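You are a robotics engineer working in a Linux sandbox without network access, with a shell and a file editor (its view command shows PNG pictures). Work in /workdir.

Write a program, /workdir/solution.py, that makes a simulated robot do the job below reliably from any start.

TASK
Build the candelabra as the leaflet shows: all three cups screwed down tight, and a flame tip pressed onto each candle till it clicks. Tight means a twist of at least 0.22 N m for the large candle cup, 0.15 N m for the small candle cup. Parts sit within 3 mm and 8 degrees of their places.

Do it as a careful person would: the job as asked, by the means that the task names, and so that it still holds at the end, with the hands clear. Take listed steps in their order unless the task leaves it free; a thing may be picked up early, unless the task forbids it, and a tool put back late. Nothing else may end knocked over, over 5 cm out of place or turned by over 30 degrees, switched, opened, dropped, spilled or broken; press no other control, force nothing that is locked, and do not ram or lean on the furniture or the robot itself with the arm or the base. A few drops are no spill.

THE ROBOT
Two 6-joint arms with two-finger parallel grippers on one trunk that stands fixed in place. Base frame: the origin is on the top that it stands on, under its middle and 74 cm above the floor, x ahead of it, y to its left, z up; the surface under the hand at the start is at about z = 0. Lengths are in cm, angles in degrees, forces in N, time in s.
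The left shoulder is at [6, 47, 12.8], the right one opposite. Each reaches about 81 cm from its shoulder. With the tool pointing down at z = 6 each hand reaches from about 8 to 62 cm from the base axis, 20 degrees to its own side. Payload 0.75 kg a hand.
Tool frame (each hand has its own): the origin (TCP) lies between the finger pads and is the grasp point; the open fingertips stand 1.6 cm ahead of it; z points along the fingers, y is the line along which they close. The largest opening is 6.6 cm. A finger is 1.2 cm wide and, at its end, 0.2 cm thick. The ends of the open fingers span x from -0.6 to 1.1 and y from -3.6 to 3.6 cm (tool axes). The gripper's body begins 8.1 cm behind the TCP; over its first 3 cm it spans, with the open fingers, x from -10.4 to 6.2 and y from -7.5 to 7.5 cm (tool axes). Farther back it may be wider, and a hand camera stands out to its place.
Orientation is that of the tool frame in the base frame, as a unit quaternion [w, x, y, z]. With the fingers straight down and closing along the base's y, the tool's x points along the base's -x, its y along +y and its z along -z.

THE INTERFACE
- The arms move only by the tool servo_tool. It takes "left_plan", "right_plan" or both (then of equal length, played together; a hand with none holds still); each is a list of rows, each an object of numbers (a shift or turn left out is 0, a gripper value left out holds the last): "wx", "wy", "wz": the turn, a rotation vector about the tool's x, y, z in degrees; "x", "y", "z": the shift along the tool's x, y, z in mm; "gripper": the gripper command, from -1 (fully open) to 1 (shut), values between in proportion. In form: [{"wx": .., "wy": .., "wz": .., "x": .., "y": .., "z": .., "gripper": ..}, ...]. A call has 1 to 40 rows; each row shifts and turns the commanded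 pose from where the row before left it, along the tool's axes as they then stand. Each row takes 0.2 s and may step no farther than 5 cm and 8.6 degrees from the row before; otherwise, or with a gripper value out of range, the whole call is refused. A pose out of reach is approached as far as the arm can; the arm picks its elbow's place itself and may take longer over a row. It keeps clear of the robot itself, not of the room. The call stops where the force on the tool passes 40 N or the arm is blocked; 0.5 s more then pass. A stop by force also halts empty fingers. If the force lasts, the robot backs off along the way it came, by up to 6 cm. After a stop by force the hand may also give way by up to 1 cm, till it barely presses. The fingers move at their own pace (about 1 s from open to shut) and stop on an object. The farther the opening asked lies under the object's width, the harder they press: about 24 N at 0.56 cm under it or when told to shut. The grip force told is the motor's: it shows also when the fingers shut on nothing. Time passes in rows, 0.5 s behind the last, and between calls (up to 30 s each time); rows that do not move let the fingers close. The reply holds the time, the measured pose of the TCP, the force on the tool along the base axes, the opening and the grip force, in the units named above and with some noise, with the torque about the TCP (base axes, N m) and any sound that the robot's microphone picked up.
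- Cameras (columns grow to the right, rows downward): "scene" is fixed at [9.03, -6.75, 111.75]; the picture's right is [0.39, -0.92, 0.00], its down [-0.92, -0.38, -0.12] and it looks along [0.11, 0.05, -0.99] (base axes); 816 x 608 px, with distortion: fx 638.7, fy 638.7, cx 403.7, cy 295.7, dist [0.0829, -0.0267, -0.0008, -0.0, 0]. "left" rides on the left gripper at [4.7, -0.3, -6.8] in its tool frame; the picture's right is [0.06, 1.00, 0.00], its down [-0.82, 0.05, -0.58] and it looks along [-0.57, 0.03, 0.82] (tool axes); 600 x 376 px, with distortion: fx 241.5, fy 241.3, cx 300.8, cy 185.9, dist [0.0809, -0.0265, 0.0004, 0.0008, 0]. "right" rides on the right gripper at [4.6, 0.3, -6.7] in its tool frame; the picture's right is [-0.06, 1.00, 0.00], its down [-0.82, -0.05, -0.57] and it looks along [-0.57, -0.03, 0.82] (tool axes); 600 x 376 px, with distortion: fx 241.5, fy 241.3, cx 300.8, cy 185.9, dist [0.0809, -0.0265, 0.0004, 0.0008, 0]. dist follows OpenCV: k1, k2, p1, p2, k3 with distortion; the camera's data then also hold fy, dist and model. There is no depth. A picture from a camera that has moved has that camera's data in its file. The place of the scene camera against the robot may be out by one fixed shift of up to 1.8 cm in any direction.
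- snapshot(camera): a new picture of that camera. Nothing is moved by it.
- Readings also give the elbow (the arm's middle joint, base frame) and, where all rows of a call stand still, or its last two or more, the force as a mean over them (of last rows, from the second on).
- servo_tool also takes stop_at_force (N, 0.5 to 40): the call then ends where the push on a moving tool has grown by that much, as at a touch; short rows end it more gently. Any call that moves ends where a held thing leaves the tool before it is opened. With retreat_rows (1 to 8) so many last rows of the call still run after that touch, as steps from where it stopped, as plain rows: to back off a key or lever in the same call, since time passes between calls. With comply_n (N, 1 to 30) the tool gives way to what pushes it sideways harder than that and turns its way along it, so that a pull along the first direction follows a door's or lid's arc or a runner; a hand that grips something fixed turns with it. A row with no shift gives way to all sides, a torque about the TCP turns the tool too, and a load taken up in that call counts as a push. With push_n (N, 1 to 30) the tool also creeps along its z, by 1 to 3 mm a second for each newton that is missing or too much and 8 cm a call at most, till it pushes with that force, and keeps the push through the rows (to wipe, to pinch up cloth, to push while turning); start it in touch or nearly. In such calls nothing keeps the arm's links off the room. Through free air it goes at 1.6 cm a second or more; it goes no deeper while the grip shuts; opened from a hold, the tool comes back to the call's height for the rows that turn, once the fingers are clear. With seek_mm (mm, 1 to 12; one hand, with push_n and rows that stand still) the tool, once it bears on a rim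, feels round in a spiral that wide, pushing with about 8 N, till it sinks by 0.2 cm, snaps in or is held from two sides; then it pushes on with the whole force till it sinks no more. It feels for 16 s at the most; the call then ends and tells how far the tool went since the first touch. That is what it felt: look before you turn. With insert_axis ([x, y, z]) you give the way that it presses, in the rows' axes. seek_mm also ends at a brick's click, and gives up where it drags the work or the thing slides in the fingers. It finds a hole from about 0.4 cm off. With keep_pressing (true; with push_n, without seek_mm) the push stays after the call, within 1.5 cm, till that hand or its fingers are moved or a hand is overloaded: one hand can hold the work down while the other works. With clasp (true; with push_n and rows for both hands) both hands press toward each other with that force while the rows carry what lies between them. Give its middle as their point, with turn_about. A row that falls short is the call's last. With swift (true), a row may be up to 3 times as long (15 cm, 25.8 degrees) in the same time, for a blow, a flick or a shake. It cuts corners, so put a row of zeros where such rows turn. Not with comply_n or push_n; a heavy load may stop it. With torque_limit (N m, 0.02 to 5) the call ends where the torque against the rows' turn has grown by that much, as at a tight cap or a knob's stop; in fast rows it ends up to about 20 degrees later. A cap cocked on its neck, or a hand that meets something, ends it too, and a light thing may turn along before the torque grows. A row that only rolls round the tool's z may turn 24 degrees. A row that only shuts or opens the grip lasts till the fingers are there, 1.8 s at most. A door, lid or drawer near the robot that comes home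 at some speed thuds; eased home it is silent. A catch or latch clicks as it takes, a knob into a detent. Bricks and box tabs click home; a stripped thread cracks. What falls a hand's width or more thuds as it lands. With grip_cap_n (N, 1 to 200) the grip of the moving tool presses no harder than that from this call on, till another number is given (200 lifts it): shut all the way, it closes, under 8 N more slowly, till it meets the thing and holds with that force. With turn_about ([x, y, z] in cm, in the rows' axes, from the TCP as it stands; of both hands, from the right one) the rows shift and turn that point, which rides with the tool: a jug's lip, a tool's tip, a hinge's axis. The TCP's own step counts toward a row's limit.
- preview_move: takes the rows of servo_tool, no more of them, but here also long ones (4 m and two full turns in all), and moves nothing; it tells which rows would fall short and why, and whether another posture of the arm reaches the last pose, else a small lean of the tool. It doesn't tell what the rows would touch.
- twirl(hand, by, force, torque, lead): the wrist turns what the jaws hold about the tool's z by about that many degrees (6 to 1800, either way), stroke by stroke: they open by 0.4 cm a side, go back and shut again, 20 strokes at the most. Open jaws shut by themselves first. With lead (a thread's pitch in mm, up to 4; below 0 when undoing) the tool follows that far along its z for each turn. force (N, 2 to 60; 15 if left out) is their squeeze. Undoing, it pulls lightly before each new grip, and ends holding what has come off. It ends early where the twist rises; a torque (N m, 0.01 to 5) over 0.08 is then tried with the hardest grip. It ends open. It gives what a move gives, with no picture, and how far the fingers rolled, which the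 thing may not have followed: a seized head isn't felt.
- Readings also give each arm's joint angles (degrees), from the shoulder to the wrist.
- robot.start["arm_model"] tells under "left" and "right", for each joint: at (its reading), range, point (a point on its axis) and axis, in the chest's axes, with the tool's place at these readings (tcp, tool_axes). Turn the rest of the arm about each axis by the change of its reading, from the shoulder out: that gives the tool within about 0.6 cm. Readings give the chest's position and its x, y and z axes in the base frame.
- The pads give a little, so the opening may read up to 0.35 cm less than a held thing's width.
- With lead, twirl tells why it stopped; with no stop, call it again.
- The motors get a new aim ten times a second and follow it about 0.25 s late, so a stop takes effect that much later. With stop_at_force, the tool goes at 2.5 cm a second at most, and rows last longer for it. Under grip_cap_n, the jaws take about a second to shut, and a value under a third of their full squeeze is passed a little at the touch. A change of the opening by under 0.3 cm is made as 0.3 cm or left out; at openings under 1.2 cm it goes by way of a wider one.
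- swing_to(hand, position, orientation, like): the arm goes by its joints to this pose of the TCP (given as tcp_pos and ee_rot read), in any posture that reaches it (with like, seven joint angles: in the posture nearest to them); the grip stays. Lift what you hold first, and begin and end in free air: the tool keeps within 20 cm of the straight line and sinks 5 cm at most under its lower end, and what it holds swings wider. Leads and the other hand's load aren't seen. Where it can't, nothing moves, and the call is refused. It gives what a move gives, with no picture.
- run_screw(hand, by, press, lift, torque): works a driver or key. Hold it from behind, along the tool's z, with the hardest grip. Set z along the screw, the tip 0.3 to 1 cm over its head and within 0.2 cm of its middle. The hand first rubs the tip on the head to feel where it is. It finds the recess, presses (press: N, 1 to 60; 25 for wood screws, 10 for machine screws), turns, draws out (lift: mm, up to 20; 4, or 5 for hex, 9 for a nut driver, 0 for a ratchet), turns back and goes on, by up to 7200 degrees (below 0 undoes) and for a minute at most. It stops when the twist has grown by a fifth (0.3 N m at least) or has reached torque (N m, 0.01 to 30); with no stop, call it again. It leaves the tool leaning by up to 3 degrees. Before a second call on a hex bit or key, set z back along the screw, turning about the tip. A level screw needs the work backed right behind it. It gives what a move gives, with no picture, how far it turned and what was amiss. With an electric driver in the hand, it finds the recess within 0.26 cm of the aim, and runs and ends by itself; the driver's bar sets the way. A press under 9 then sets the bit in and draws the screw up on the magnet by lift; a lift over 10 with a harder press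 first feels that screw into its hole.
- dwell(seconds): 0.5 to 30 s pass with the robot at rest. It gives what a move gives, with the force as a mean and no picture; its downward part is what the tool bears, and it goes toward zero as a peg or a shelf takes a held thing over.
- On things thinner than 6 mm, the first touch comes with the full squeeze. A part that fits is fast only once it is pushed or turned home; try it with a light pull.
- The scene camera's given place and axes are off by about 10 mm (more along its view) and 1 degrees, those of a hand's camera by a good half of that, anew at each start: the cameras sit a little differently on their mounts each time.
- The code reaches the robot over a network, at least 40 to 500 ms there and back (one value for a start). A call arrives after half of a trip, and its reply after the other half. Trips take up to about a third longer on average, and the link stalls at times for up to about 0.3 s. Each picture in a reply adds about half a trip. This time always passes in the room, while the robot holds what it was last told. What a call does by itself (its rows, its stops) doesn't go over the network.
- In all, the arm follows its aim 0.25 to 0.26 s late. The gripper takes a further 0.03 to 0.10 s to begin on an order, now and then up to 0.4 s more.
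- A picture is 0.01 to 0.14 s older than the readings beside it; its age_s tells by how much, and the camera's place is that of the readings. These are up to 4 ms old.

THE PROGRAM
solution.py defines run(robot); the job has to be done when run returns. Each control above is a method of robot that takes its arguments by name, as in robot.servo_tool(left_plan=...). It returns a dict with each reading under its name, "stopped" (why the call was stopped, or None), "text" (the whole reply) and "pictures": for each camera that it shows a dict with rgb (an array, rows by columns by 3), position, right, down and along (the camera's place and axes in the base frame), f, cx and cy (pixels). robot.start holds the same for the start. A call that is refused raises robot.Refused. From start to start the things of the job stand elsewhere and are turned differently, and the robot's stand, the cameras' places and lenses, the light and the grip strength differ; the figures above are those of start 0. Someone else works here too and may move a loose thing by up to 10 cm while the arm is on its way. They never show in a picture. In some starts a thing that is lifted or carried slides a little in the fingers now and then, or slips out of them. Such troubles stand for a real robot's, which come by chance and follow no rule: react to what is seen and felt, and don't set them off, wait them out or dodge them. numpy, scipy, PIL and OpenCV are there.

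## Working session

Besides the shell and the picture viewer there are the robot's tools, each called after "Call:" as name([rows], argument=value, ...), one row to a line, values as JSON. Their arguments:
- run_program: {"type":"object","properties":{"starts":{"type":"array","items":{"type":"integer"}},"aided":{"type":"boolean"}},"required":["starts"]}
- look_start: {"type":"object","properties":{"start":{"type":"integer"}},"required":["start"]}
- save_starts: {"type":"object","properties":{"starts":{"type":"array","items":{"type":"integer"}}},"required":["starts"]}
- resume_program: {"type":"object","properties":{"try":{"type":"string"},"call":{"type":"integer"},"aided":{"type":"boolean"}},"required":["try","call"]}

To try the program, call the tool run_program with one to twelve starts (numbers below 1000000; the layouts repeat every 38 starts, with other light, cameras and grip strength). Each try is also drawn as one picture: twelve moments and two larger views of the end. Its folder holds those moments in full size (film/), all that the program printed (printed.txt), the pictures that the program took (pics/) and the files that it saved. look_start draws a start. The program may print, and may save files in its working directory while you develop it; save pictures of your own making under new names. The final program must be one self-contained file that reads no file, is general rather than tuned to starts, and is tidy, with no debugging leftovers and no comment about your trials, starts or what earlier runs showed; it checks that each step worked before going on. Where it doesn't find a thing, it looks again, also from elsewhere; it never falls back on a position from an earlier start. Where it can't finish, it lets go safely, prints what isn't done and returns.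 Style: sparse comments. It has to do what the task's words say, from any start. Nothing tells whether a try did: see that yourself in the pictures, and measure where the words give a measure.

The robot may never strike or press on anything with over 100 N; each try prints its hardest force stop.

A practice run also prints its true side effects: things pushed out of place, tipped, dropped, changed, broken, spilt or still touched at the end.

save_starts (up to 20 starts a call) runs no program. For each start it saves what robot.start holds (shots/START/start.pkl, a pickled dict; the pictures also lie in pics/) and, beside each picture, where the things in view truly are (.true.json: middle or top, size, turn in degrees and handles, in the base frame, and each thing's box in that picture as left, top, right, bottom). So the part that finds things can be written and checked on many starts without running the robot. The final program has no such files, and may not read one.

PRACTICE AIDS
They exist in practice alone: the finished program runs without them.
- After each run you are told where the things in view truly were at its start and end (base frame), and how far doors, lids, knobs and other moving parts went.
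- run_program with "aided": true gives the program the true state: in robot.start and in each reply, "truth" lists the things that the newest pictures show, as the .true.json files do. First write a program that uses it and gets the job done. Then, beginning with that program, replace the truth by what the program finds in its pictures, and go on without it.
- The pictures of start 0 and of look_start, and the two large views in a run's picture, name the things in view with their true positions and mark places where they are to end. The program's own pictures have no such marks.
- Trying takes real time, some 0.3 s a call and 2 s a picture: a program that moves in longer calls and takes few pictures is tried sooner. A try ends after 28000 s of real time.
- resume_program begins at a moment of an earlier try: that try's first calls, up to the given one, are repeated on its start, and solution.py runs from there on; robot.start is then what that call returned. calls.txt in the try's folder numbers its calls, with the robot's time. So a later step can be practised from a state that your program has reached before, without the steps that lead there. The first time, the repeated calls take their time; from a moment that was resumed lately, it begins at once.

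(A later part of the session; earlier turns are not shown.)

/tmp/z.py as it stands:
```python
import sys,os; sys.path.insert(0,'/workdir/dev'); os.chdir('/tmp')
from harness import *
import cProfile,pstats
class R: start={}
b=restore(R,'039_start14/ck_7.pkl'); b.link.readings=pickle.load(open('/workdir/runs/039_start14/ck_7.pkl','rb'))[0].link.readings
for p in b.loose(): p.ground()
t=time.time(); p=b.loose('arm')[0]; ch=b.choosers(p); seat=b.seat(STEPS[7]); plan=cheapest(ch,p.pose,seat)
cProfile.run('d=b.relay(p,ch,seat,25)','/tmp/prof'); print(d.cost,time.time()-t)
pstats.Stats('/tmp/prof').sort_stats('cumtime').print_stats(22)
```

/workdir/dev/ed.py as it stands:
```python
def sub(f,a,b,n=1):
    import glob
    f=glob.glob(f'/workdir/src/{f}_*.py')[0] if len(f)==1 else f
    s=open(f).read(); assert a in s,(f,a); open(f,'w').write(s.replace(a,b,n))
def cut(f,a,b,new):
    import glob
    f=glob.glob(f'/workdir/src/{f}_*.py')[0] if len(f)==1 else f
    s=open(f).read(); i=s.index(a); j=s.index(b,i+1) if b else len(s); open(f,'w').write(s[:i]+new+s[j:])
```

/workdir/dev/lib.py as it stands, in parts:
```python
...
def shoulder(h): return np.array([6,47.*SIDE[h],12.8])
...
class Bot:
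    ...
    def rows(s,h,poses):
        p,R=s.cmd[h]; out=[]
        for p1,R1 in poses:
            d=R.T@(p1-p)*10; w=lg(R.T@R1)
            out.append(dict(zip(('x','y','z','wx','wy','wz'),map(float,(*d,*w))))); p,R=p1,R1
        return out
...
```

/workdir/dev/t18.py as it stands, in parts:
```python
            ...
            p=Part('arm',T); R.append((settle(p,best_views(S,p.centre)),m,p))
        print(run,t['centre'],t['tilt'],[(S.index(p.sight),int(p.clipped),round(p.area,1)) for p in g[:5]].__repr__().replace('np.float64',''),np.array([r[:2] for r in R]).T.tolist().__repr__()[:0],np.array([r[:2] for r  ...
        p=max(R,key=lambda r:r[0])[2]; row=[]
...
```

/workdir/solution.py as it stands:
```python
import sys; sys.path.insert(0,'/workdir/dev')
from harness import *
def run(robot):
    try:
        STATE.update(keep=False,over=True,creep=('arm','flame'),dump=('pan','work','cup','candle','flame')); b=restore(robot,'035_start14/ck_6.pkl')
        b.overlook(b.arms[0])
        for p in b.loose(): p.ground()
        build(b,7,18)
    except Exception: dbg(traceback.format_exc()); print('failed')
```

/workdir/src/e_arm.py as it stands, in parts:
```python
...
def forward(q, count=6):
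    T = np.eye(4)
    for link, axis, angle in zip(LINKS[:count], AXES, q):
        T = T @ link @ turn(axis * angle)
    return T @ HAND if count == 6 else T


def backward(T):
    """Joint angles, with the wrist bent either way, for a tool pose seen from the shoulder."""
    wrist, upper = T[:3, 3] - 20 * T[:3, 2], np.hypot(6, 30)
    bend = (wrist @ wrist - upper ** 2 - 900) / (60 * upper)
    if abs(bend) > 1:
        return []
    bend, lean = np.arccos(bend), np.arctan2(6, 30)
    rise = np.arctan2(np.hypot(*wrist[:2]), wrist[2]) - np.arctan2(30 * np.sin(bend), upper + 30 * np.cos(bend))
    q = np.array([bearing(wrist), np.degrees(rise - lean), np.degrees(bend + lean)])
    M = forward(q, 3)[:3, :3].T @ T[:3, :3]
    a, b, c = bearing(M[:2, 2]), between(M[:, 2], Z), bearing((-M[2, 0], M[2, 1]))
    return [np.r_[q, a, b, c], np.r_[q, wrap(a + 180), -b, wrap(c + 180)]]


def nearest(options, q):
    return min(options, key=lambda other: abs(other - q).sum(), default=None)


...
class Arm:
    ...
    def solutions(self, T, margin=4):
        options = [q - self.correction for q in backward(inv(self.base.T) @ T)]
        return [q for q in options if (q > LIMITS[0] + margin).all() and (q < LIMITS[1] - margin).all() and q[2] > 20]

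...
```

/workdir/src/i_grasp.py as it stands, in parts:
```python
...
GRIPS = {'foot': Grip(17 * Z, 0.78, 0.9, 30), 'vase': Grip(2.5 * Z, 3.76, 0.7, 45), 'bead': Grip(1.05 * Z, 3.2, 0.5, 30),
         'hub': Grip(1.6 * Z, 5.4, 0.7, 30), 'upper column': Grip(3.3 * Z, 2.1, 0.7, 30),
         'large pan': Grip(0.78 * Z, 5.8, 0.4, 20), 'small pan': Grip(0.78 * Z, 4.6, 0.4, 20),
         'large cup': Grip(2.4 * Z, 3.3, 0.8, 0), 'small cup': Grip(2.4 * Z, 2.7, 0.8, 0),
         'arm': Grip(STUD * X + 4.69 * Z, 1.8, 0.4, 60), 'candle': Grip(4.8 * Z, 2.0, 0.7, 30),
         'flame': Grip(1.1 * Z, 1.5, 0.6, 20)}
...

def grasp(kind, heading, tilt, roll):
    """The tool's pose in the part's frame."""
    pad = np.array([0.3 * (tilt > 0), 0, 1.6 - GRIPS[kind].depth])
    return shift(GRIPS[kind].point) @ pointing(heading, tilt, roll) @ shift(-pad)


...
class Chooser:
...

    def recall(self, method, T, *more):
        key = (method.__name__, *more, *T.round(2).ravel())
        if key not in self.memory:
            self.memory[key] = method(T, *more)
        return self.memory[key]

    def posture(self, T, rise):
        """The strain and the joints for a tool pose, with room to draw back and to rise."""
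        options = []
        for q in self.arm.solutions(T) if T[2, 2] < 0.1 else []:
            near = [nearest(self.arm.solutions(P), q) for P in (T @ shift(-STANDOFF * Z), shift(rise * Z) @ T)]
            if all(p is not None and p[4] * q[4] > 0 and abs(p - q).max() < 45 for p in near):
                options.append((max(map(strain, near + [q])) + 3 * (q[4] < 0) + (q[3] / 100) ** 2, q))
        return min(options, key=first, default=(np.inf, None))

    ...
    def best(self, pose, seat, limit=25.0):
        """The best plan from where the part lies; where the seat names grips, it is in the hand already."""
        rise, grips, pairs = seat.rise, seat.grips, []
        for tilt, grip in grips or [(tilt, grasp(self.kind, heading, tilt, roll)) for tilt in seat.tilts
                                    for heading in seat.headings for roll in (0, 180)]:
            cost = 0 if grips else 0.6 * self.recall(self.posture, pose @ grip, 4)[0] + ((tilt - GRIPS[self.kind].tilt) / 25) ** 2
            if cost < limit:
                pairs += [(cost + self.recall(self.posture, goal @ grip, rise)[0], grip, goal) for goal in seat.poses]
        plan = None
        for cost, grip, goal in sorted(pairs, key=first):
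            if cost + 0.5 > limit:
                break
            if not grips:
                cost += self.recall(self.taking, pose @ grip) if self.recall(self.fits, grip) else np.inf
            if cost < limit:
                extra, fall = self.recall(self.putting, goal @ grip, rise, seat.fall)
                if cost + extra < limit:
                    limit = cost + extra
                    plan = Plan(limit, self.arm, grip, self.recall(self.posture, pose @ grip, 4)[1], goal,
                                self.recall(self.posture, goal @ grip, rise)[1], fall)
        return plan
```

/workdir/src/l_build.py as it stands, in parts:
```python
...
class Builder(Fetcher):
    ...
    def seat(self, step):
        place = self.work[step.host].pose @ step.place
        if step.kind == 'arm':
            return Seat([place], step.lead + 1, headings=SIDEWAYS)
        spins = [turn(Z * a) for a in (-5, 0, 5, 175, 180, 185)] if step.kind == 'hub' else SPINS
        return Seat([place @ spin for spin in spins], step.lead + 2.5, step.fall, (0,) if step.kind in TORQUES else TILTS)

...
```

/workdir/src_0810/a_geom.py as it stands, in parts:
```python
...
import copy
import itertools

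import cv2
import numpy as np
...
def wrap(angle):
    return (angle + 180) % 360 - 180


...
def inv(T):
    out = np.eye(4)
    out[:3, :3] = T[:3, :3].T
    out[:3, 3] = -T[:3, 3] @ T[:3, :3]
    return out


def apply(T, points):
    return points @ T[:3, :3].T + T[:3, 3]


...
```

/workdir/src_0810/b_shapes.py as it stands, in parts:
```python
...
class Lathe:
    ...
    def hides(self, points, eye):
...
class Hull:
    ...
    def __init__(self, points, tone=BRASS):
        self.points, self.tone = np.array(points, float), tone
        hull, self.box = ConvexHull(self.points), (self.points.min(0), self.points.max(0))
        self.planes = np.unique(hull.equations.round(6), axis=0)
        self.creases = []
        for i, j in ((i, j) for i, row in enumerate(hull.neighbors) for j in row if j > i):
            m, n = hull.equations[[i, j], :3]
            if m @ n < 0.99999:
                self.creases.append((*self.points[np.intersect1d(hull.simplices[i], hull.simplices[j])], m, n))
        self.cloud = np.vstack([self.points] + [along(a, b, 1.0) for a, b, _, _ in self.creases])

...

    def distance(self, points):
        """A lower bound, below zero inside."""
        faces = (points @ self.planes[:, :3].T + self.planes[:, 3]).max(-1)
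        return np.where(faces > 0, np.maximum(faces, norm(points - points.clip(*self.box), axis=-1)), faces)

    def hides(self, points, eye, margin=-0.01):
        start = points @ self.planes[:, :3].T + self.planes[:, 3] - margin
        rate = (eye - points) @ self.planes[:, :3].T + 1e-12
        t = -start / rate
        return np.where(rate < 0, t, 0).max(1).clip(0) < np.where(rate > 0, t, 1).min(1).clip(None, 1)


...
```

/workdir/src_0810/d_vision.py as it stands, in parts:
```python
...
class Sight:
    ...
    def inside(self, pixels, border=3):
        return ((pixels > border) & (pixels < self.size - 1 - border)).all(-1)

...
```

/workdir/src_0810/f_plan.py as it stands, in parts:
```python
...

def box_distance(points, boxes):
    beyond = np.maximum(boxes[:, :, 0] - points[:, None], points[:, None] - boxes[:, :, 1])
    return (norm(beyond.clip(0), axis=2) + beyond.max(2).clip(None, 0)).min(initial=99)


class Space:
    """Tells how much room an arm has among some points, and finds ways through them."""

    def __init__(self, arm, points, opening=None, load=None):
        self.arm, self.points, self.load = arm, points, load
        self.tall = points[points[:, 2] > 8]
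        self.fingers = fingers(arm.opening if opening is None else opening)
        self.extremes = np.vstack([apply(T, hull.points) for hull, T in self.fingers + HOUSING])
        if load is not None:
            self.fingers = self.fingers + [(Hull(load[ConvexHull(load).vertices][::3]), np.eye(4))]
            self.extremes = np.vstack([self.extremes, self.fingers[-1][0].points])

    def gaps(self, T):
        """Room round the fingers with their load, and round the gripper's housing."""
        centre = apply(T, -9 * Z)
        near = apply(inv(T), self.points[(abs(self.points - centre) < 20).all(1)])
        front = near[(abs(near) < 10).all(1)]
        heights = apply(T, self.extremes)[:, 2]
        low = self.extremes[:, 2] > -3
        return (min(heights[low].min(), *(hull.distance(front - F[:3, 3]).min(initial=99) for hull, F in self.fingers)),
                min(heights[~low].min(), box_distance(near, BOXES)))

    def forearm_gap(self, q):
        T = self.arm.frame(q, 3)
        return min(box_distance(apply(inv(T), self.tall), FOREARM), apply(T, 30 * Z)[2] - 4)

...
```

```bash
cd /workdir; cat > /tmp/e.py <<'E'
import sys; sys.path.insert(0,'/workdir/dev')
from ed import *
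cut('f','def box_distance','class Space','''def box_distance(points, boxes):
    """The least distance from some boxes to points given as three rows, below zero inside."""
    beyond = np.maximum(boxes[:, :, :1] - points, points - boxes[:, :, 1:])
    return (np.sqrt((np.maximum(beyond, 0) ** 2).sum(1)) + np.minimum(beyond.max(1), 0)).min(initial=99)


def seen_from(T, points):
    return T[:3, :3].T @ (points - T[:3, 3:])


''')
sub('f',"""self.arm, self.points, self.load = arm, points, load
        self.tall = points[points[:, 2] > 8]""","""self.arm, self.points, self.tall = arm, points.T.copy(), points[points[:, 2] > 8].T.copy()""")
sub('f',"""        centre = apply(T, -9 * Z)
        near = apply(inv(T), self.points[(abs(self.points - centre) < 20).all(1)])
        front = near[(abs(near) < 10).all(1)]
""","""        near = seen_from(T, self.points.compress(((self.points - apply(T, -9 * Z)[:, None]) ** 2).sum(0) < 480, 1))
        front = near.compress((abs(near) < 10).all(0), 1)
""")
sub('f',"hull.distance(front - F[:3, 3]).min(initial=99)","hull.distance(front - F[:3, 3:])")
sub('f',"box_distance(apply(inv(T), self.tall), FOREARM)","box_distance(seen_from(T, self.tall), FOREARM)")
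cut('b','    def distance(self','    def hides(self, points, eye, margin','''    def distance(self, points):
        """A lower bound on the distance to the nearest of some points, given as three rows."""
        faces = (self.planes[:, :3] @ points + self.planes[:, 3:]).max(0)
        outside = np.sqrt(((points - points.clip(*self.box)) ** 2).sum(0))
        return np.where(faces > 0, np.maximum(faces, outside), faces).min(initial=99)

''')
sub('b',"(self.points.min(0), self.points.max(0))","(self.points.min(0)[:, None], self.points.max(0)[:, None])")
cut('e','def backward','def nearest','''def backward(T):
    """Joint angles, with the wrist bent either way, for a tool pose seen from the shoulder."""
    (x, y, z), upper = (T[:3, 3] - 20 * T[:3, 2]).tolist(), math.hypot(6, 30)
    bend = (x * x + y * y + z * z - upper ** 2 - 900) / (60 * upper)
    if abs(bend) > 1:
        return []
    bend, lean, swing = math.acos(bend), math.atan2(6, 30), math.atan2(y, x)
    rise = math.atan2(math.hypot(x, y), z) - math.atan2(30 * math.sin(bend), upper + 30 * math.cos(bend))
    c, s, u, v = math.cos(swing), math.sin(swing), math.cos(rise + bend), math.sin(rise + bend)
    M = (np.array([[c * u, s * u, -v], [-s, c, 0], [c * v, s * v, u]]) @ T[:3, :3]).tolist()
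    wrist = math.atan2(M[1][2], M[0][2]), math.atan2(math.hypot(M[0][2], M[1][2]), M[2][2]), math.atan2(M[2][1], -M[2][0])
    *q, a, b, c = map(math.degrees, (swing, rise - lean, bend + lean, *wrist))
    return [np.array([*q, a, b, c]), np.array([*q, wrap(a + 180), -b, wrap(c + 180)])]


''')
sub('a','import itertools\n','import itertools\nimport math\n')
sub('e',"if (q > LIMITS[0] + margin).all() and (q < LIMITS[1] - margin).all() and q[2] > 20]","if q[2] > 20 and np.minimum(q - LIMITS[0], LIMITS[1] - q).min() > margin]")
cut('i','    def recall(self','    def posture(self','''    def recall(self, method, T, *more, guess=None):
        """A method's answer for a pose, worked out once; or, till then, the guess if one is given."""
        key = (method.__name__, *more, (T.round(2) + 0.0).tobytes())
        if key not in self.memory and guess is None:
            self.memory[key] = method(T, *more)
        return self.memory.get(key, guess)

''')
cut('i','        rise, grips, pairs = seat.rise','        plan = None\n','''        rise, grips, pairs = seat.rise, seat.grips, []
        for tilt, grip in grips or [(tilt, grasp(self.kind, heading, tilt, roll)) for tilt in seat.tilts
                                    for heading in seat.headings for roll in (0, 180)]:
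            goals = [goal for goal in seat.poses
                     if self.recall(self.putting, goal @ grip, rise, seat.fall, guess=(0, 0))[0] < limit
                     and self.recall(self.posture, goal @ grip, rise, guess=(0, 0))[0] < limit]
            if goals and self.recall(self.taking, pose @ grip, guess=0) < limit:
                cost = 0 if grips else 0.6 * self.recall(self.posture, pose @ grip, 4)[0] + ((tilt - GRIPS[self.kind].tilt) / 25) ** 2
                pairs += [(cost + self.recall(self.posture, goal @ grip, rise)[0], grip, goal) for goal in goals if cost < limit]
''')
sub('i',"""            if not grips:
                cost += self.recall(self.taking""","""            if not grips and self.recall(self.putting, goal @ grip, rise, seat.fall, guess=(0, 0))[0] < limit:
                cost += self.recall(self.taking""")
E
python3 /tmp/e.py; sed -i "s/^def grasp(/@functools.cache\ndef grasp(/" src/i_grasp.py; sed -i "s/^import itertools$/import functools\nimport itertools/" src/a_geom.py; python3 /tmp/z.py | cut -c1-130 | grep -v "^$" | head -20; python3 - <<'E'
import sys; sys.path.insert(0,'/workdir/dev')
from core import *
d=np.random.default_rng(0); m=0
for _ in range(300):
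    q=d.uniform([-170,-90,25,-170,-100,-170],[170,60,170,170,100,170]); T=forward(q)
    m=max(m,max(abs(forward(p)-T).max() for p in backward(T)))
print(m)
E
```

```text
3.155051850578788 17.289233922958374
Thu Dec 24 09:10:32 2026    /tmp/prof
         8954371 function calls (8781670 primitive calls) in 16.952 seconds
   Ordered by: cumulative time
   List reduced from 137 to 22 due to restriction <22>
   ncalls  tottime  percall  cumtime  percall filename:lineno(function)
        1    0.000    0.000   16.952   16.952 {built-in method builtins.exec}
        1    0.000    0.000   16.952   16.952 <string>:1(<module>)
        1    0.001    0.001   16.952   16.952 /workdir/src/k_fetch.py:43(relay)
      316    0.003    0.000   16.932    0.054 /workdir/src/k_fetch.py:19(cheapest)
      632    0.965    0.002   16.929    0.027 /workdir/src/i_grasp.py:92(best)
424740/410445    1.169    0.000   15.940    0.000 /workdir/src/i_grasp.py:50(recall)
    13882    0.240    0.000    6.793    0.000 /workdir/src/i_grasp.py:77(taking)
    17271    0.716    0.000    6.444    0.000 /workdir/src/f_plan.py:24(gaps)
    14295    0.066    0.000    6.408    0.000 /workdir/src/i_grasp.py:66(crowding)
    46734    0.438    0.000    6.289    0.000 /workdir/src/i_grasp.py:57(posture)
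    91027    0.951    0.000    3.712    0.000 /workdir/src/e_arm.py:116(solutions)
    17683    1.983    0.000    2.460    0.000 /workdir/src/f_plan.py:3(box_distance)
    86355    0.211    0.000    2.196    0.000 /workdir/src/f_plan.py:30(<genexpr>)
    69084    1.052    0.000    1.985    0.000 /workdir/src/b_shapes.py:84(distance)
1.7916224059888464e-13
```

Call:
resume_program(try="035_start14", call=597, aided=true)

```text
start 14: the program ran to its end; ended at 2809 s after 1185 calls; force stops 0; side effects: cd foot is still touched; cd candle1 is still touched; cd flame1 is still touched; picture: runs/041_start14/film.png
truly, at the start (base frame, cm): candelabra foot middle [17.0, -17.0, 9.9], turned 1.0 degrees; vase column middle [14.1, -3.0, 2.4], turned -129.0 degrees; column bead middle [19.3, -31.5, 1.0], turned -48.0 degrees; arm hub middle [14.4, 8.6, 1.4], turned 112.0 degrees; upper column middle [34.8, 8.3, 2.8], turned 10.0 degrees; large drip pan middle [31.4, -18.5, 2.6], turned -88.0 degrees; candle arm middle [42.6, 7.1, 0.7], turned -82.0 degrees; small drip pan middle [31.7, -27.0, 2.6], turned -88.0 degrees; candle arm middle [27.2, 0.8, 1.5], turned -155.0 degrees; small drip pan middle [31.1, -10.0, 2.6], turned -88.0 degrees; battery candle middle [43.5, -34.9, 3.4], turned 134.0 degrees; battery candle middle [23.4, -37.4, 3.4], turned 114.0 degrees; battery candle middle [29.5, -47.1, 3.4], turned 12.0 degrees; large candle cup middle [3.6, 30.0, 1.7], turned -69.0 degrees; small candle cup middle [35.9, -40.5, 1.7], turned -82.0 degrees; small candle cup middle [45.1, -12.7, 1.7], turned 12.0 degrees
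truly, at the end (base frame, cm): candelabra foot middle [20.8, 10.5, 9.9], turned 1.0 degrees; vase column middle [20.9, 10.5, 5.4], turned 154.0 degrees; column bead middle [20.8, 10.5, 8.8], turned 82.0 degrees; arm hub middle [20.8, 10.5, 11.2], turned -30.0 degrees; upper column middle [20.8, 10.5, 15.4], turned 70.0 degrees; large drip pan middle [20.9, 10.5, 18.7], turned -2.0 degrees; candle arm middle [25.3, 7.9, 13.3], turned -30.0 degrees; small drip pan middle [13.9, 14.5, 15.8], turned 81.0 degrees; candle arm middle [16.4, 13.1, 13.5], turned 150.0 degrees; small drip pan middle [28.0, 6.4, 15.5], turned 32.0 degrees; battery candle middle [28.1, 6.2, 20.4], turned 60.0 degrees; battery candle middle [13.8, 14.6, 20.7], turned -88.0 degrees; battery candle middle [20.8, 10.4, 23.6], turned -153.0 degrees; large candle cup middle [20.8, 10.5, 20.3], turned -93.0 degrees; small candle cup middle [13.8, 14.6, 17.4], turned -126.0 degrees; small candle cup middle [28.0, 6.3, 17.1], turned -107.0 degrees
Trouble: the flame does not click.
Trouble: the flame does not click.
Trouble: the flame does not click.
Trouble: the flame does not click.
Trouble: the flame does not click.
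Trouble: the flame does not click.
failed
```

View /workdir/runs/041_start14/film.png

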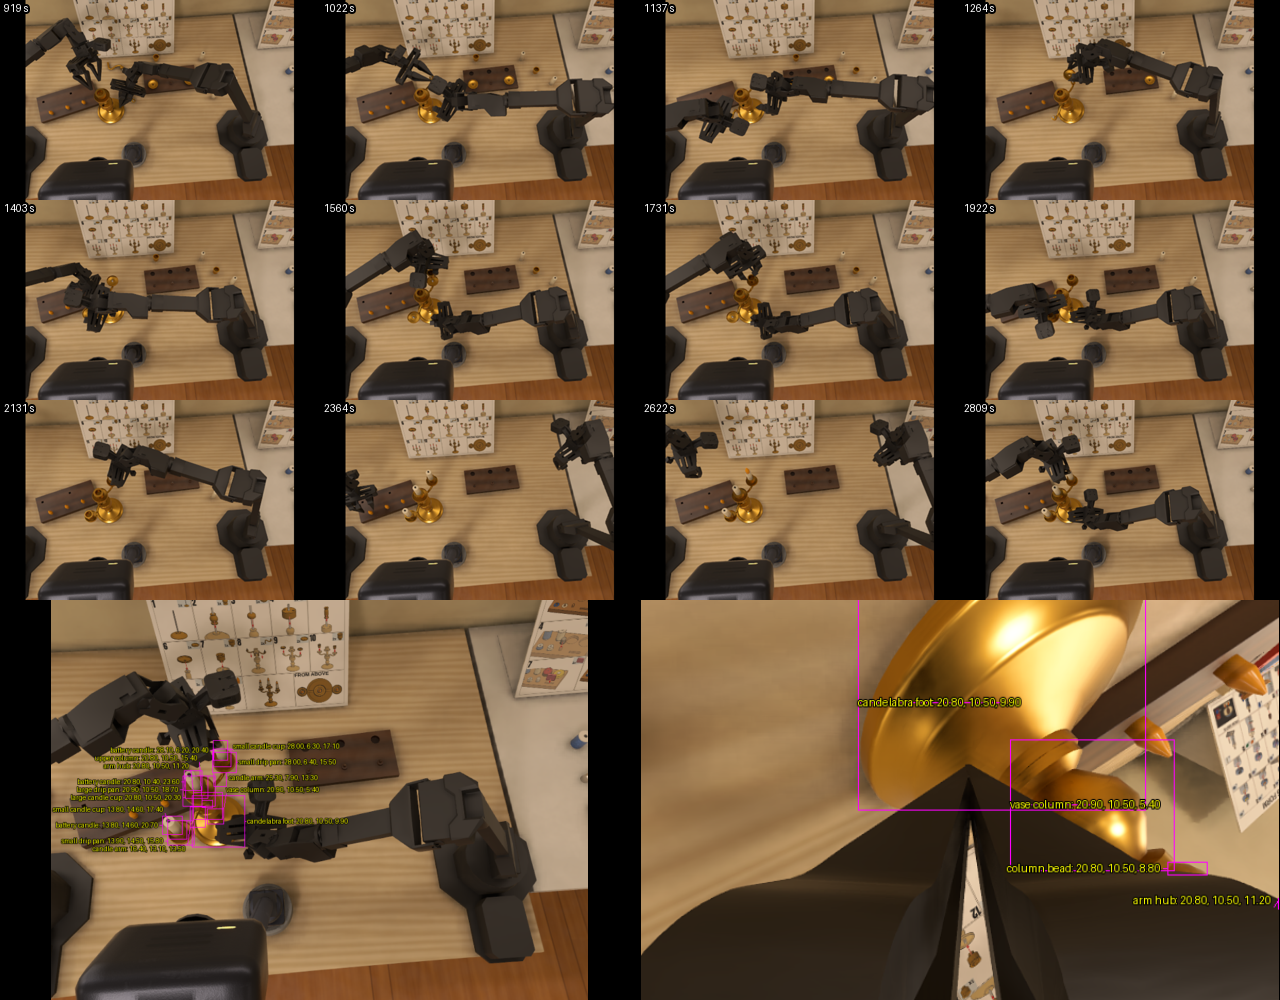

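```bash
cd /workdir/runs/041_start14; wc -l debug.txt; grep -E "PLAN|CONFIRM|CHECKPOINT|TROUBLE|SOUND|STOP|entered|stuck|peg|REPLY|stroke|FOUND|TRAVEL" debug.txt | sed 's/array//g; s/np.float64//g' | cut -c1-210 | head -120
```

```text
472 debug.txt
#599 PLAN arm [42.73  6.78  0.86] left True cost 2.86 tilt 80.0 fall 0.0 [22.21  8.72 10.24] [-56.  41.  69.  16.  62. 107.] [-37.  21. 110. -86.  78. 129.]
#632 peg [-0.02 -0.    1.12 -0.63 -0.32 -1.34]
#642 peg [-0.06 -0.07  0.2  -0.06 -0.67 -0.21]
#642 entered -0.2 [([24.9, 7.3, 16.1], -28.0, 1)] [([20.6, 9.6, 9.9], 4.0, 0)]
#649 peg [-0.02  0.04 -0.08 -0.14  0.17  0.44]
#649 entered 0.08 [([25.0, 7.4, 15.8], -28.0, 0)] [([20.6, 9.6, 9.9], 4.0, 0)]
#660 peg [-0.03  0.01 -0.2   0.38 -0.77 -1.08]
#660 entered 0.2 [([25.0, 7.4, 15.7], -28.0, 1)] [([20.6, 9.6, 9.9], 4.0, 0)]
#679 peg [ 0.21  0.11  1.18  0.88 -0.88 -0.64]
#691 peg [-0.04 -0.1  -0.25 -0.28  0.02 -1.52]
#691 entered 0.25 [([25.1, 7.4, 15.6], -27.0, 0)] [([20.6, 9.6, 9.9], 4.0, 0)]
#698 peg [-0.09 -0.18 -0.79  0.12  0.   -1.06]
#698 entered 0.79 [([25.1, 7.5, 15.0], -26.0, 1)] [([20.6, 9.6, 9.9], 4.0, 0)]
#700 stuck 0.95 [0.2, -3.3, 8.5]
#703 stuck 0.64 [-0.5, -4.9, 8.9]
#706 stuck 0.47 [0.7, -6.6, 13.0]
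#709 stuck 0.34 [4.3, -8.6, 16.1]
#712 stuck 0.25 [0.7, -4.0, 16.7]
#722 CONFIRM arm 0.74 [-0.05 -0.02 -0.08 -0.31  1.39  0.97] [25.18  7.29 13.52] [([25.1, 7.5, 13.5], -27.0, 1)] [([20.6, 9.7, 9.9], 5.0, 0)]
#723 CHECKPOINT 7 cpu 10.15 t 1078.5
#723 PLAN arm [27.18  0.47  1.52] left True cost 8.4 tilt 0.0 fall 0.0 [19.05 10.5  10.25] [-80.  44.  67.  30.  80. -24.] [-79.  -1. 105.   3.  78.  38.]
#756 peg [ 0.01  0.02  1.18 -0.32  0.33 -0.22]
#766 peg [-0.08  0.22  0.11  0.48  0.25  0.32]
#766 entered -0.11 [([16.0, 11.8, 16.1], 154.0, 1)] [([20.6, 9.7, 9.9], 5.0, 0)]
#771 peg [-0.04  0.03 -0.12  0.49  0.43  0.05]
#771 entered 0.12 [([16.1, 12.0, 15.8], 154.0, 1)] [([20.6, 9.7, 9.9], 5.0, 0)]
#777 peg [-0.01  0.04 -0.27  1.38  0.68 -0.11]
#777 entered 0.27 [([16.1, 12.1, 15.7], 153.0, 1)] [([20.6, 9.7, 9.9], 5.0, 0)]
#790 peg [-0.12  0.39  1.25  2.18  0.31 -1.03]
#802 peg [-0.02  0.05 -0.49  0.58  0.49  0.52]
#802 entered 0.49 [([16.0, 12.0, 15.4], 154.0, 0)] [([20.6, 9.7, 9.9], 5.0, 0)]
#815 CONFIRM arm 0.73 [-0.01 -0.01 -0.06  0.13  1.15  0.4 ] [16.28 12.19 13.44] [([16.0, 12.1, 13.5], 153.0, 1)] [([20.6, 9.7, 9.9], 5.0, 0)]
#816 CHECKPOINT 8 cpu 32.29 t 1213.2
#816 PLAN small pan [ 31.05 -10.38   2.57] right True cost 1.67 tilt 25.0 fall 0.0 [28.17  6.03 15.31] [ 69.  26.  95. -29.  62. -69.] [ 64.  29.  64.  12.  65. 151.]
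#861 CHECKPOINT over9 cpu 53.22 t 1308.2
#873 entered 0.77 [([27.8, 6.2, 17.1], 32.0, 13)] [([20.6, 9.7, 9.9], 5.0, 0)]
#888 CONFIRM small pan 0.77 [ 0.01 -0.01  0.05  0.1   0.03  0.  ] [27.94  5.68 15.9 ] [([27.9, 6.1, 15.8], 35.0, 1)] [([20.6, 9.7, 9.9], 5.0, 0)]
#889 CHECKPOINT 9 cpu 54.58 t 1340.7
#889 PLAN small pan [ 31.48 -27.41   2.57] right True cost 3.4 tilt 35.0 fall 0.0 [13.43 13.25 15.25] [ 52.  23. 104. -21.  82. 156.] [86. 28. 67. -8. 49. 13.]
#929 CHECKPOINT over10 cpu 67.33 t 1413.1
#941 entered 0.76 [([13.4, 13.4, 16.5], 87.0, 1)] [([20.6, 9.6, 9.9], 5.0, 0)]
#943 stuck 0.34 [0.6, 14.2, 2.4]
#955 CONFIRM small pan 0.83 [ 0.03  0.02  0.04  0.27  0.26 -0.  ] [13.42 13.07 15.93] [([13.3, 13.3, 15.9], 84.0, 1)] [([20.6, 9.6, 9.9], 4.0, 0)]
#956 CHECKPOINT 10 cpu 68.5 t 1445.5
#956 PLAN small cup [ 45.1  -13.27   1.7 ] right False cost 1.54 tilt 15.0 fall 0.0 [12. -8.  0.] [  47.   31.   86.  -14.   51. -127.] [ 79.  10. 119.   9.  36. 149.]
#994 PLAN small cup [11.92 -7.93  1.7 ] left True cost 1.69 tilt 0.0 fall 0.0 [28.05  5.71 15.72] [-84.  47.  54.   2.  80. -85.] [-62.  23.  66.   2.  93. 129.]
#1038 CHECKPOINT over11 cpu 77.39 t 1579.8
#1050 entered 0.66 [([27.8, 6.0, 17.8], -73.0, 1)] [([20.6, 9.7, 9.9], 4.0, 0)]
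#1050 stroke 0.0 []
#1059 stroke 298.1 [0.14]
#1069 stroke 596.5 [0.14, 0.13]
#1075 stroke 894.7 [0.14, 0.13, 0.12]
#1083 stroke 1193.2 [0.14, 0.13, 0.12, 0.15]
#1093 stroke 1491.6 [0.14, 0.13, 0.12, 0.15, 0.4]
#1100 STOP servo_tool stopped in row 6 (left hand): the torque grew by the amount asked; the commanded pose is now the measured one
#1131 CONFIRM small cup 0.78 [-0.01 -0.    0.04 -0.26  0.26  0.  ] [27.95  5.98 17.5 ] [([27.8, 6.0, 17.4], -105.0, 1)] [([20.7, 9.8, 9.9], 3.0, 0)]
#1132 CHECKPOINT 11 cpu 81.87 t 1753.7
#1132 PLAN small cup [ 35.54 -41.05   1.7 ] right False cost 1.05 tilt 0.0 fall 0.0 [12. -8.  0.] [ 13.   2. 128.  -2.  48.  17.] [ 83.  17. 106.  -2.  55.  85.]
#1171 PLAN small cup [12.08 -8.09  1.7 ] left True cost 1.5 tilt 0.0 fall 0.0 [13.51 13.83 15.6 ] [-84.  48.  53.   2.  81. -85.] [-78.  -3. 102.   3.  82. -66.]
#1213 CHECKPOINT over12 cpu 88.14 t 1877.1
#1225 entered 0.62 [([13.4, 13.6, 17.8], -93.0, 2)] [([20.7, 9.8, 9.9], 3.0, 0)]
#1226 stroke 214.5 [0.12]
#1236 stroke 510.5 [0.12, 0.15]
#1246 stroke 809.4 [0.12, 0.15, 0.19]
#1256 stroke 1107.8 [0.12, 0.15, 0.19, 0.14]
#1266 stroke 1406.9 [0.12, 0.15, 0.19, 0.14, 0.15]
#1274 STOP servo_tool stopped in row 12 (left hand): the torque grew by the amount asked; the commanded pose is now the measured one
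#1305 CONFIRM small cup 0.74 [-0.01  0.01  0.01 -0.29 -0.45 -0.  ] [13.86 13.89 17.51] [([13.6, 13.8, 17.4], -125.0, 1)] [([20.8, 9.9, 9.9], 3.0, 0)]
#1306 CHECKPOINT 12 cpu 93.72 t 2056.1
#1306 PLAN candle [ 43.28 -35.49   3.36] right True cost 0.76 tilt 35.0 fall 0.0 [28.21  5.92 17.22] [   8.   31.   85.   19.   90. -143.] [ 66.  20.  69.   7.  54. -10.]
#1343 CHECKPOINT over13 cpu 97.63 t 2110.9
#1355 entered 0.65 [([27.9, 6.0, 21.6], 60.0, 4)] [([20.8, 10.3, 9.9], 2.0, 0)]
#1357 stuck 1.03 [3.3, 8.4, 4.2]
#1360 stuck 0.55 [-5.9, -10.1, -1.9]
#1363 stuck 0.29 [0.6, 5.3, 4.3]
#1366 stuck 0.24 [-3.6, -5.0, 0.8]
#1376 CONFIRM candle 0.78 [-0.02 -0.    0.11 -0.31  0.27 -0.  ] [27.86  5.88 20.73] [([27.8, 6.2, 20.7], 63.0, 1)] [([20.8, 10.3, 9.9], 2.0, 0)]
#1377 CHECKPOINT 13 cpu 99.63 t 2155.7
#1377 PLAN candle [ 23.03 -37.78   3.36] right True cost 1.37 tilt 45.0 fall 0.0 [13.75 14.24 17.24] [ 65.   1. 139. -34.  74. 154.] [82. 24. 67.  7. 43. -9.]
#1414 CHECKPOINT over14 cpu 102.2 t 2203.8
#1424 entered -0.2 [([13.6, 14.1, 22.5], -88.0, 1)] [([20.8, 10.3, 9.9], 2.0, 0)]
#1425 STOP servo_tool stopped in row 2 (right hand): it sank and bears again, or is held from two sides; the commanded pose is now the measured one
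#1425 REPLY stopped in row 2 (right hand): it sank and bears again, or is held from two sides; the commanded pose is now the measured one {'time': 2218.3, 'the right tool went since the first touch': [0.13, 0.1
#1425 entered 1.62 [([13.7, 14.4, 20.7], -88.0, 3)] [([20.8, 10.3, 9.9], 2.0, 0)]
#1427 stuck 0.33 [1.0, -3.0, -1.6]
#1430 stuck 0.35 [-2.1, -11.4, -2.1]
#1433 stuck 0.29 [-2.2, -6.4, 0.4]
#1436 stuck 0.3 [-1.4, 2.8, 4.8]
#1439 stuck 0.27 [-3.1, -8.3, 0.9]
#1442 stuck 0.25 [-2.5, 5.8, 7.6]
#1451 CONFIRM candle 0.89 [-0.03 -0.    0.11  0.3   0.38  0.  ] [13.84 14.01 20.74] [([13.7, 14.3, 20.7], -88.0, 1)] [([20.8, 10.3, 9.9], 2.0, 0)]
#1452 CHECKPOINT 14 cpu 103.63 t 2257.6
#1452 PLAN candle [ 29.05 -47.58   3.36] right True cost 1.21 tilt 45.0 fall 0.0 [20.94  9.94 20.18] [ 27.   8. 129. -32.  78. 154.] [75. 17. 73.  5. 43. -6.]
#1486 CHECKPOINT over15 cpu 106.11 t 2305.9
#1498 entered 0.27 [([20.8, 10.1, 25.2], -158.0, 1)] [([20.8, 10.3, 9.9], 2.0, 0)]
#1499 REPLY None {'time': 2335.8, 'the right tool went since the first touch': [0.02, -0.1, -0.09]}
#1499 entered 1.92 [([20.8, 10.1, 23.6], -158.0, 3)] [([20.8, 10.2, 9.9], 2.0, 0)]
#1507 CONFIRM candle 0.83 [ 0.01 -0.03  0.14  0.34  0.21 -0.  ] [20.93 10.01 23.65] [([20.8, 10.2, 23.6], -153.0, 0)] [([20.8, 10.2, 9.9], 2.0, 0)]
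#1508 CHECKPOINT 15 cpu 107.82 t 2348.0
#1508 PLAN flame [21.32 34.64  3.7 ] left True cost 1.61 tilt 15.0 fall 0.0 [28.1   5.95 23.49] [-29.  -9. 141. -10.  61. -37.] [ -58.   13.   70.   -7.   87. -149.]
#1549 CHECKPOINT over16 cpu 114.93 t 2412.7
#1560 entered -0.01 [([28.0, 6.2, 25.5], 5.0, 0)] [([20.8, 10.3, 9.9], 2.0, 0)]
#1561 STOP servo_tool stopped in row 2 (left hand): it sank and bears again, or is held from two sides; the commanded pose is now the measured one
#1561 SOUND heard snap
#1561 REPLY stopped in row 2 (left hand): it sank and bears again, or is held from two sides; the commanded pose is now the measured one {'time': 2430.5, 'the left tool went since the first touch': [0.1, -0.21,
#1561 entered 0.61 [([28.1, 6.0, 24.8], 5.0, 2)] [([20.8, 10.3, 9.9], 2.0, 0)]
#1562 REPLY None {'time': 2432.4}
#1562 entered 8 [([28.3, 5.8, 24.8], 6.0, 2)] [([20.8, 10.3, 9.9], 2.0, 0)]
#1563 REPLY None {'time': 2434.3}
#1563 entered 14 [([28.2, 5.7, 24.7], 6.0, 2)] [([20.8, 10.3, 9.9], 2.0, 0)]
#1564 REPLY None {'time': 2436.1}
#1564 entered 20 [([28.2, 5.6, 24.6], 8.0, 4)] [([20.8, 10.3, 9.9], 2.0, 0)]
#1565 REPLY None {'time': 2438.0}
#1565 entered 26 [([28.2, 5.4, 24.6], 8.0, 4)] [([20.8, 10.3, 9.9], 2.0, 0)]
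#1565 TROUBLE the flame does not click | snap < fit < attempt
#1584 FOUND [] missing []
#1606 REPLY None {'time': 2515.3}
#1606 entered 8 [([28.1, 6.1, 24.8], 9.0, 0)] [([20.8, 10.3, 9.9], 2.0, 0)]
#1607 REPLY None {'time': 2517.2}
#1607 entered 14 [([28.1, 6.1, 24.8], 9.0, 1)] [([20.8, 10.3, 9.9], 2.0, 0)]
```

```bash
cd /workdir/runs/041_start14; ls -l --time-style=full-iso ck_*.pkl | awk '{print substr($7,1,8),$9}' | sort | tr '\n' ';'; echo; grep -E "SOUND|fine|regrip" debug.txt | cut -c1-100 | head -70 | tr '\n' ';'; echo; head -5 calls.txt | cut -c1-200; awk '{print $2}' calls.txt | sort | uniq -c | sort -rn | head -5; ls -l --time-style=full-iso solution.py film.png printed.txt; nproc; ps aux --sort=-%cpu | head -5 | cut -c1-200
```

```text
09:15:37 ck_7.pkl;09:18:32 ck_8.pkl;09:20:44 ck_over9.pkl;09:21:33 ck_9.pkl;09:23:20 ck_over10.pkl;09:24:33 ck_10.pkl;09:27:37 ck_over11.pkl;09:37:49 ck_11.pkl;09:40:39 ck_over12.pkl;09:53:28 ck_12.pkl;09:54:41 ck_over13.pkl;09:56:12 ck_13.pkl;09:57:10 ck_over14.pkl;09:59:19 ck_14.pkl;10:00:15 ck_over15.pkl;10:01:28 ck_15.pkl;10:03:00 ck_over16.pkl;
#1056 regrip [ 0.22 -0.48 -1.31] [-0.05  0.39 -0.17];#1066 regrip [-0.09 -1.88  2.08] [-0.47 -0.17 -0.64];#1072 regrip [ 0.62  0.49 -0.8 ] [ 0.01 -0.03 -0.49];#1080 regrip [ 0.61  0.12 -1.95] [ 0.02 -0.03 -0.39];#1090 regrip [-0.24 -2.01  1.86] [-0.47 -0.18 -0.48];#1098 regrip [0.37 0.05 1.58] [-0.15 -0.18 -0.58];#1101 fine -120.5 0.19 0.14;#1102 fine -118.5 0.43 0.14;#1103 fine -116.8 0.42 0.14;#1104 fine -115.0 0.39 0.14;#1105 fine -112.8 0.45 0.14;#1106 fine -110.8 0.4 0.14;#1107 fine -108.8 0.39 0.14;#1108 fine -106.7 0.37 0.14;#1109 fine -104.9 0.33 0.14;#1110 fine -102.8 0.36 0.14;#1111 fine -100.8 0.39 0.14;#1112 fine -98.9 0.4 0.14;#1113 fine -96.9 0.46 0.14;#1114 fine -94.9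 0.44 0.14;#1233 regrip [ 0.57  1.45 -1.63] [-0.59  0.09 -0.08];#1243 regrip [-0.46 -0.88 -0.03] [ 0.21  0.07 -0.58];#1253 regrip [ 0.57 -0.86  0.47] [-0.2   0.06 -0.06];#1263 regrip [ 0.06  1.31 -0.22] [ 0.2   0.06 -0.48];#1272 regrip [ 0.58 -0.26  1.05] [-0.14 -0.04 -0.32];#1275 fine -83.1 0.32 0.15;#1276 fine -81.0 0.38 0.15;#1277 fine -79.3 0.47 0.15;#1278 fine -77.1 0.42 0.15;#1279 fine -75.2 0.21 0.15;#1280 fine -73.3 0.41 0.15;#1281 fine -71.0 0.36 0.15;#1282 fine -69.3 0.38 0.15;#1283 fine -67.1 0.37 0.15;#1284 fine -65.3 0.41 0.15;#1285 fine -63.1 0.34 0.15;#1286 fine -61.7 0.52 0.15;#1287 fine -59.2 0.43 0.15;#1288 fine -57.5 0.54 0.15;#1289 fine -55.2 0.6 0.15;#1561 SOUND heard snap;
1 1.6 s servo_tool
2 3.3 s servo_tool
3 6.0 s servo_tool
4 10.3 s servo_tool
5 10.5 s snapshot
      1 999.7
      1 998.4
      1 997.1
      1 995.7
      1 994.2
-rw-r--r-- 1 agent agent 1328330 1970-01-01 00:00:00.000000000 +0000 film.png
-rw-r--r-- 1 agent agent     217 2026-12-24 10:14:34.004932185 +0000 printed.txt
-rw-r--r-- 1 agent agent     400 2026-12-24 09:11:09.966131239 +0000 solution.py
2
USER       PID %CPU %MEM    VSZ   RSS TTY      STAT START   TIME COMMAND
root         1  0.3  0.3  65988 13760 ?        S<Ll 03:39   1:33 /process_api --firecracker-init --addr 0.0.0.0:2024 --max-ws-buffer-size 32768 --block-local-connections --log-vsock-port 5002 --contro
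root      5612  0.2  0.0      0     0 ?        I    08:07   0:21 [kdamond.0]
root      6550  0.0  0.0      0     0 ?        I    10:14   0:00 [kworker/1:1-virtio_vsock]
```

```bash
cd /workdir/runs; for d in 006_* 011_* 012_* 032_* 033_* 035_*; do echo $d $(stat -c %y $d/solution.py | cut -c12-19) $(ls -t $d/pics | tail -1 | xargs -I{} stat -c %y $d/pics/{} | cut -c12-19) $(stat -c %y $d/printed.txt | cut -c12-19) $(wc -l < $d/calls.txt) $(tail -1 $d/calls.txt); done; cd 035_start14;  ls -l --time-style=full-iso ck_*.pkl | awk '{print substr($7,1,8),$9}' | sort | tr '\n' ';'; grep CHECKPOINT debug.txt | tr '\n' ';'; free -m
```

```text
006_start1 03:59:26 00:00:00 04:01:26 127 127 220.0 s snapshot
006_start115 03:59:29 00:00:00 04:01:18 127 127 199.6 s snapshot
006_start39 03:59:28 00:00:00 03:59:30 3 3 3.3 s servo_tool
006_start77 03:59:24 00:00:00 04:01:30 127 127 226.5 s snapshot
011_start1 04:23:15 00:00:00 04:23:16 116 116 278.0 s servo_tool
011_start2 04:23:14 00:00:00 04:23:15 119 119 288.1 s servo_tool
011_start3 04:23:15 00:00:00 04:23:16 119 119 279.8 s servo_tool
011_start40 04:23:15 00:00:00 04:23:16 119 119 284.9 s servo_tool
012_start10 04:42:16 00:00:00 04:43:49 57 57 117.3 s snapshot
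012_start18 04:42:16 00:00:00 04:43:45 57 57 112.8 s snapshot
012_start27 04:42:15 00:00:00 04:43:57 57 57 129.3 s snapshot
012_start3 04:42:15 00:00:00 04:43:42 57 57 108.4 s snapshot
012_start32 04:42:37 00:00:00 04:44:12 57 57 120.2 s snapshot
012_start39 04:42:39 00:00:00 04:44:06 57 57 110.7 s snapshot
032_start14 06:57:02 00:00:00 07:02:19 214 214 352.0 s servo_tool
032_start2 06:57:02 00:00:00 07:02:12 219 219 355.1 s servo_tool
032_start27 06:57:05 00:00:00 07:01:17 158 158 304.7 s servo_tool
033_start14 07:03:50 00:00:00 07:10:44 580 580 890.1 s dwell
033_start2 07:03:47 00:00:00 07:13:01 286 286 543.0 s snapshot
033_start27 07:03:48 00:00:00 07:07:05 501 501 837.8 s dwell
035_start14 07:27:06 00:00:00 07:40:00 672 672 1064.9 s snapshot
07:33:35 ck_over6.pkl;07:37:47 ck_6.pkl;#516 CHECKPOINT over6 cpu 6.7 t 765.3;#597 CHECKPOINT 6 cpu 8.32 t 920.0;               total        used        free      shared  buff/cache   available
Mem:            3984         348        3575          13         286        3636
Swap:              0           0           0
```

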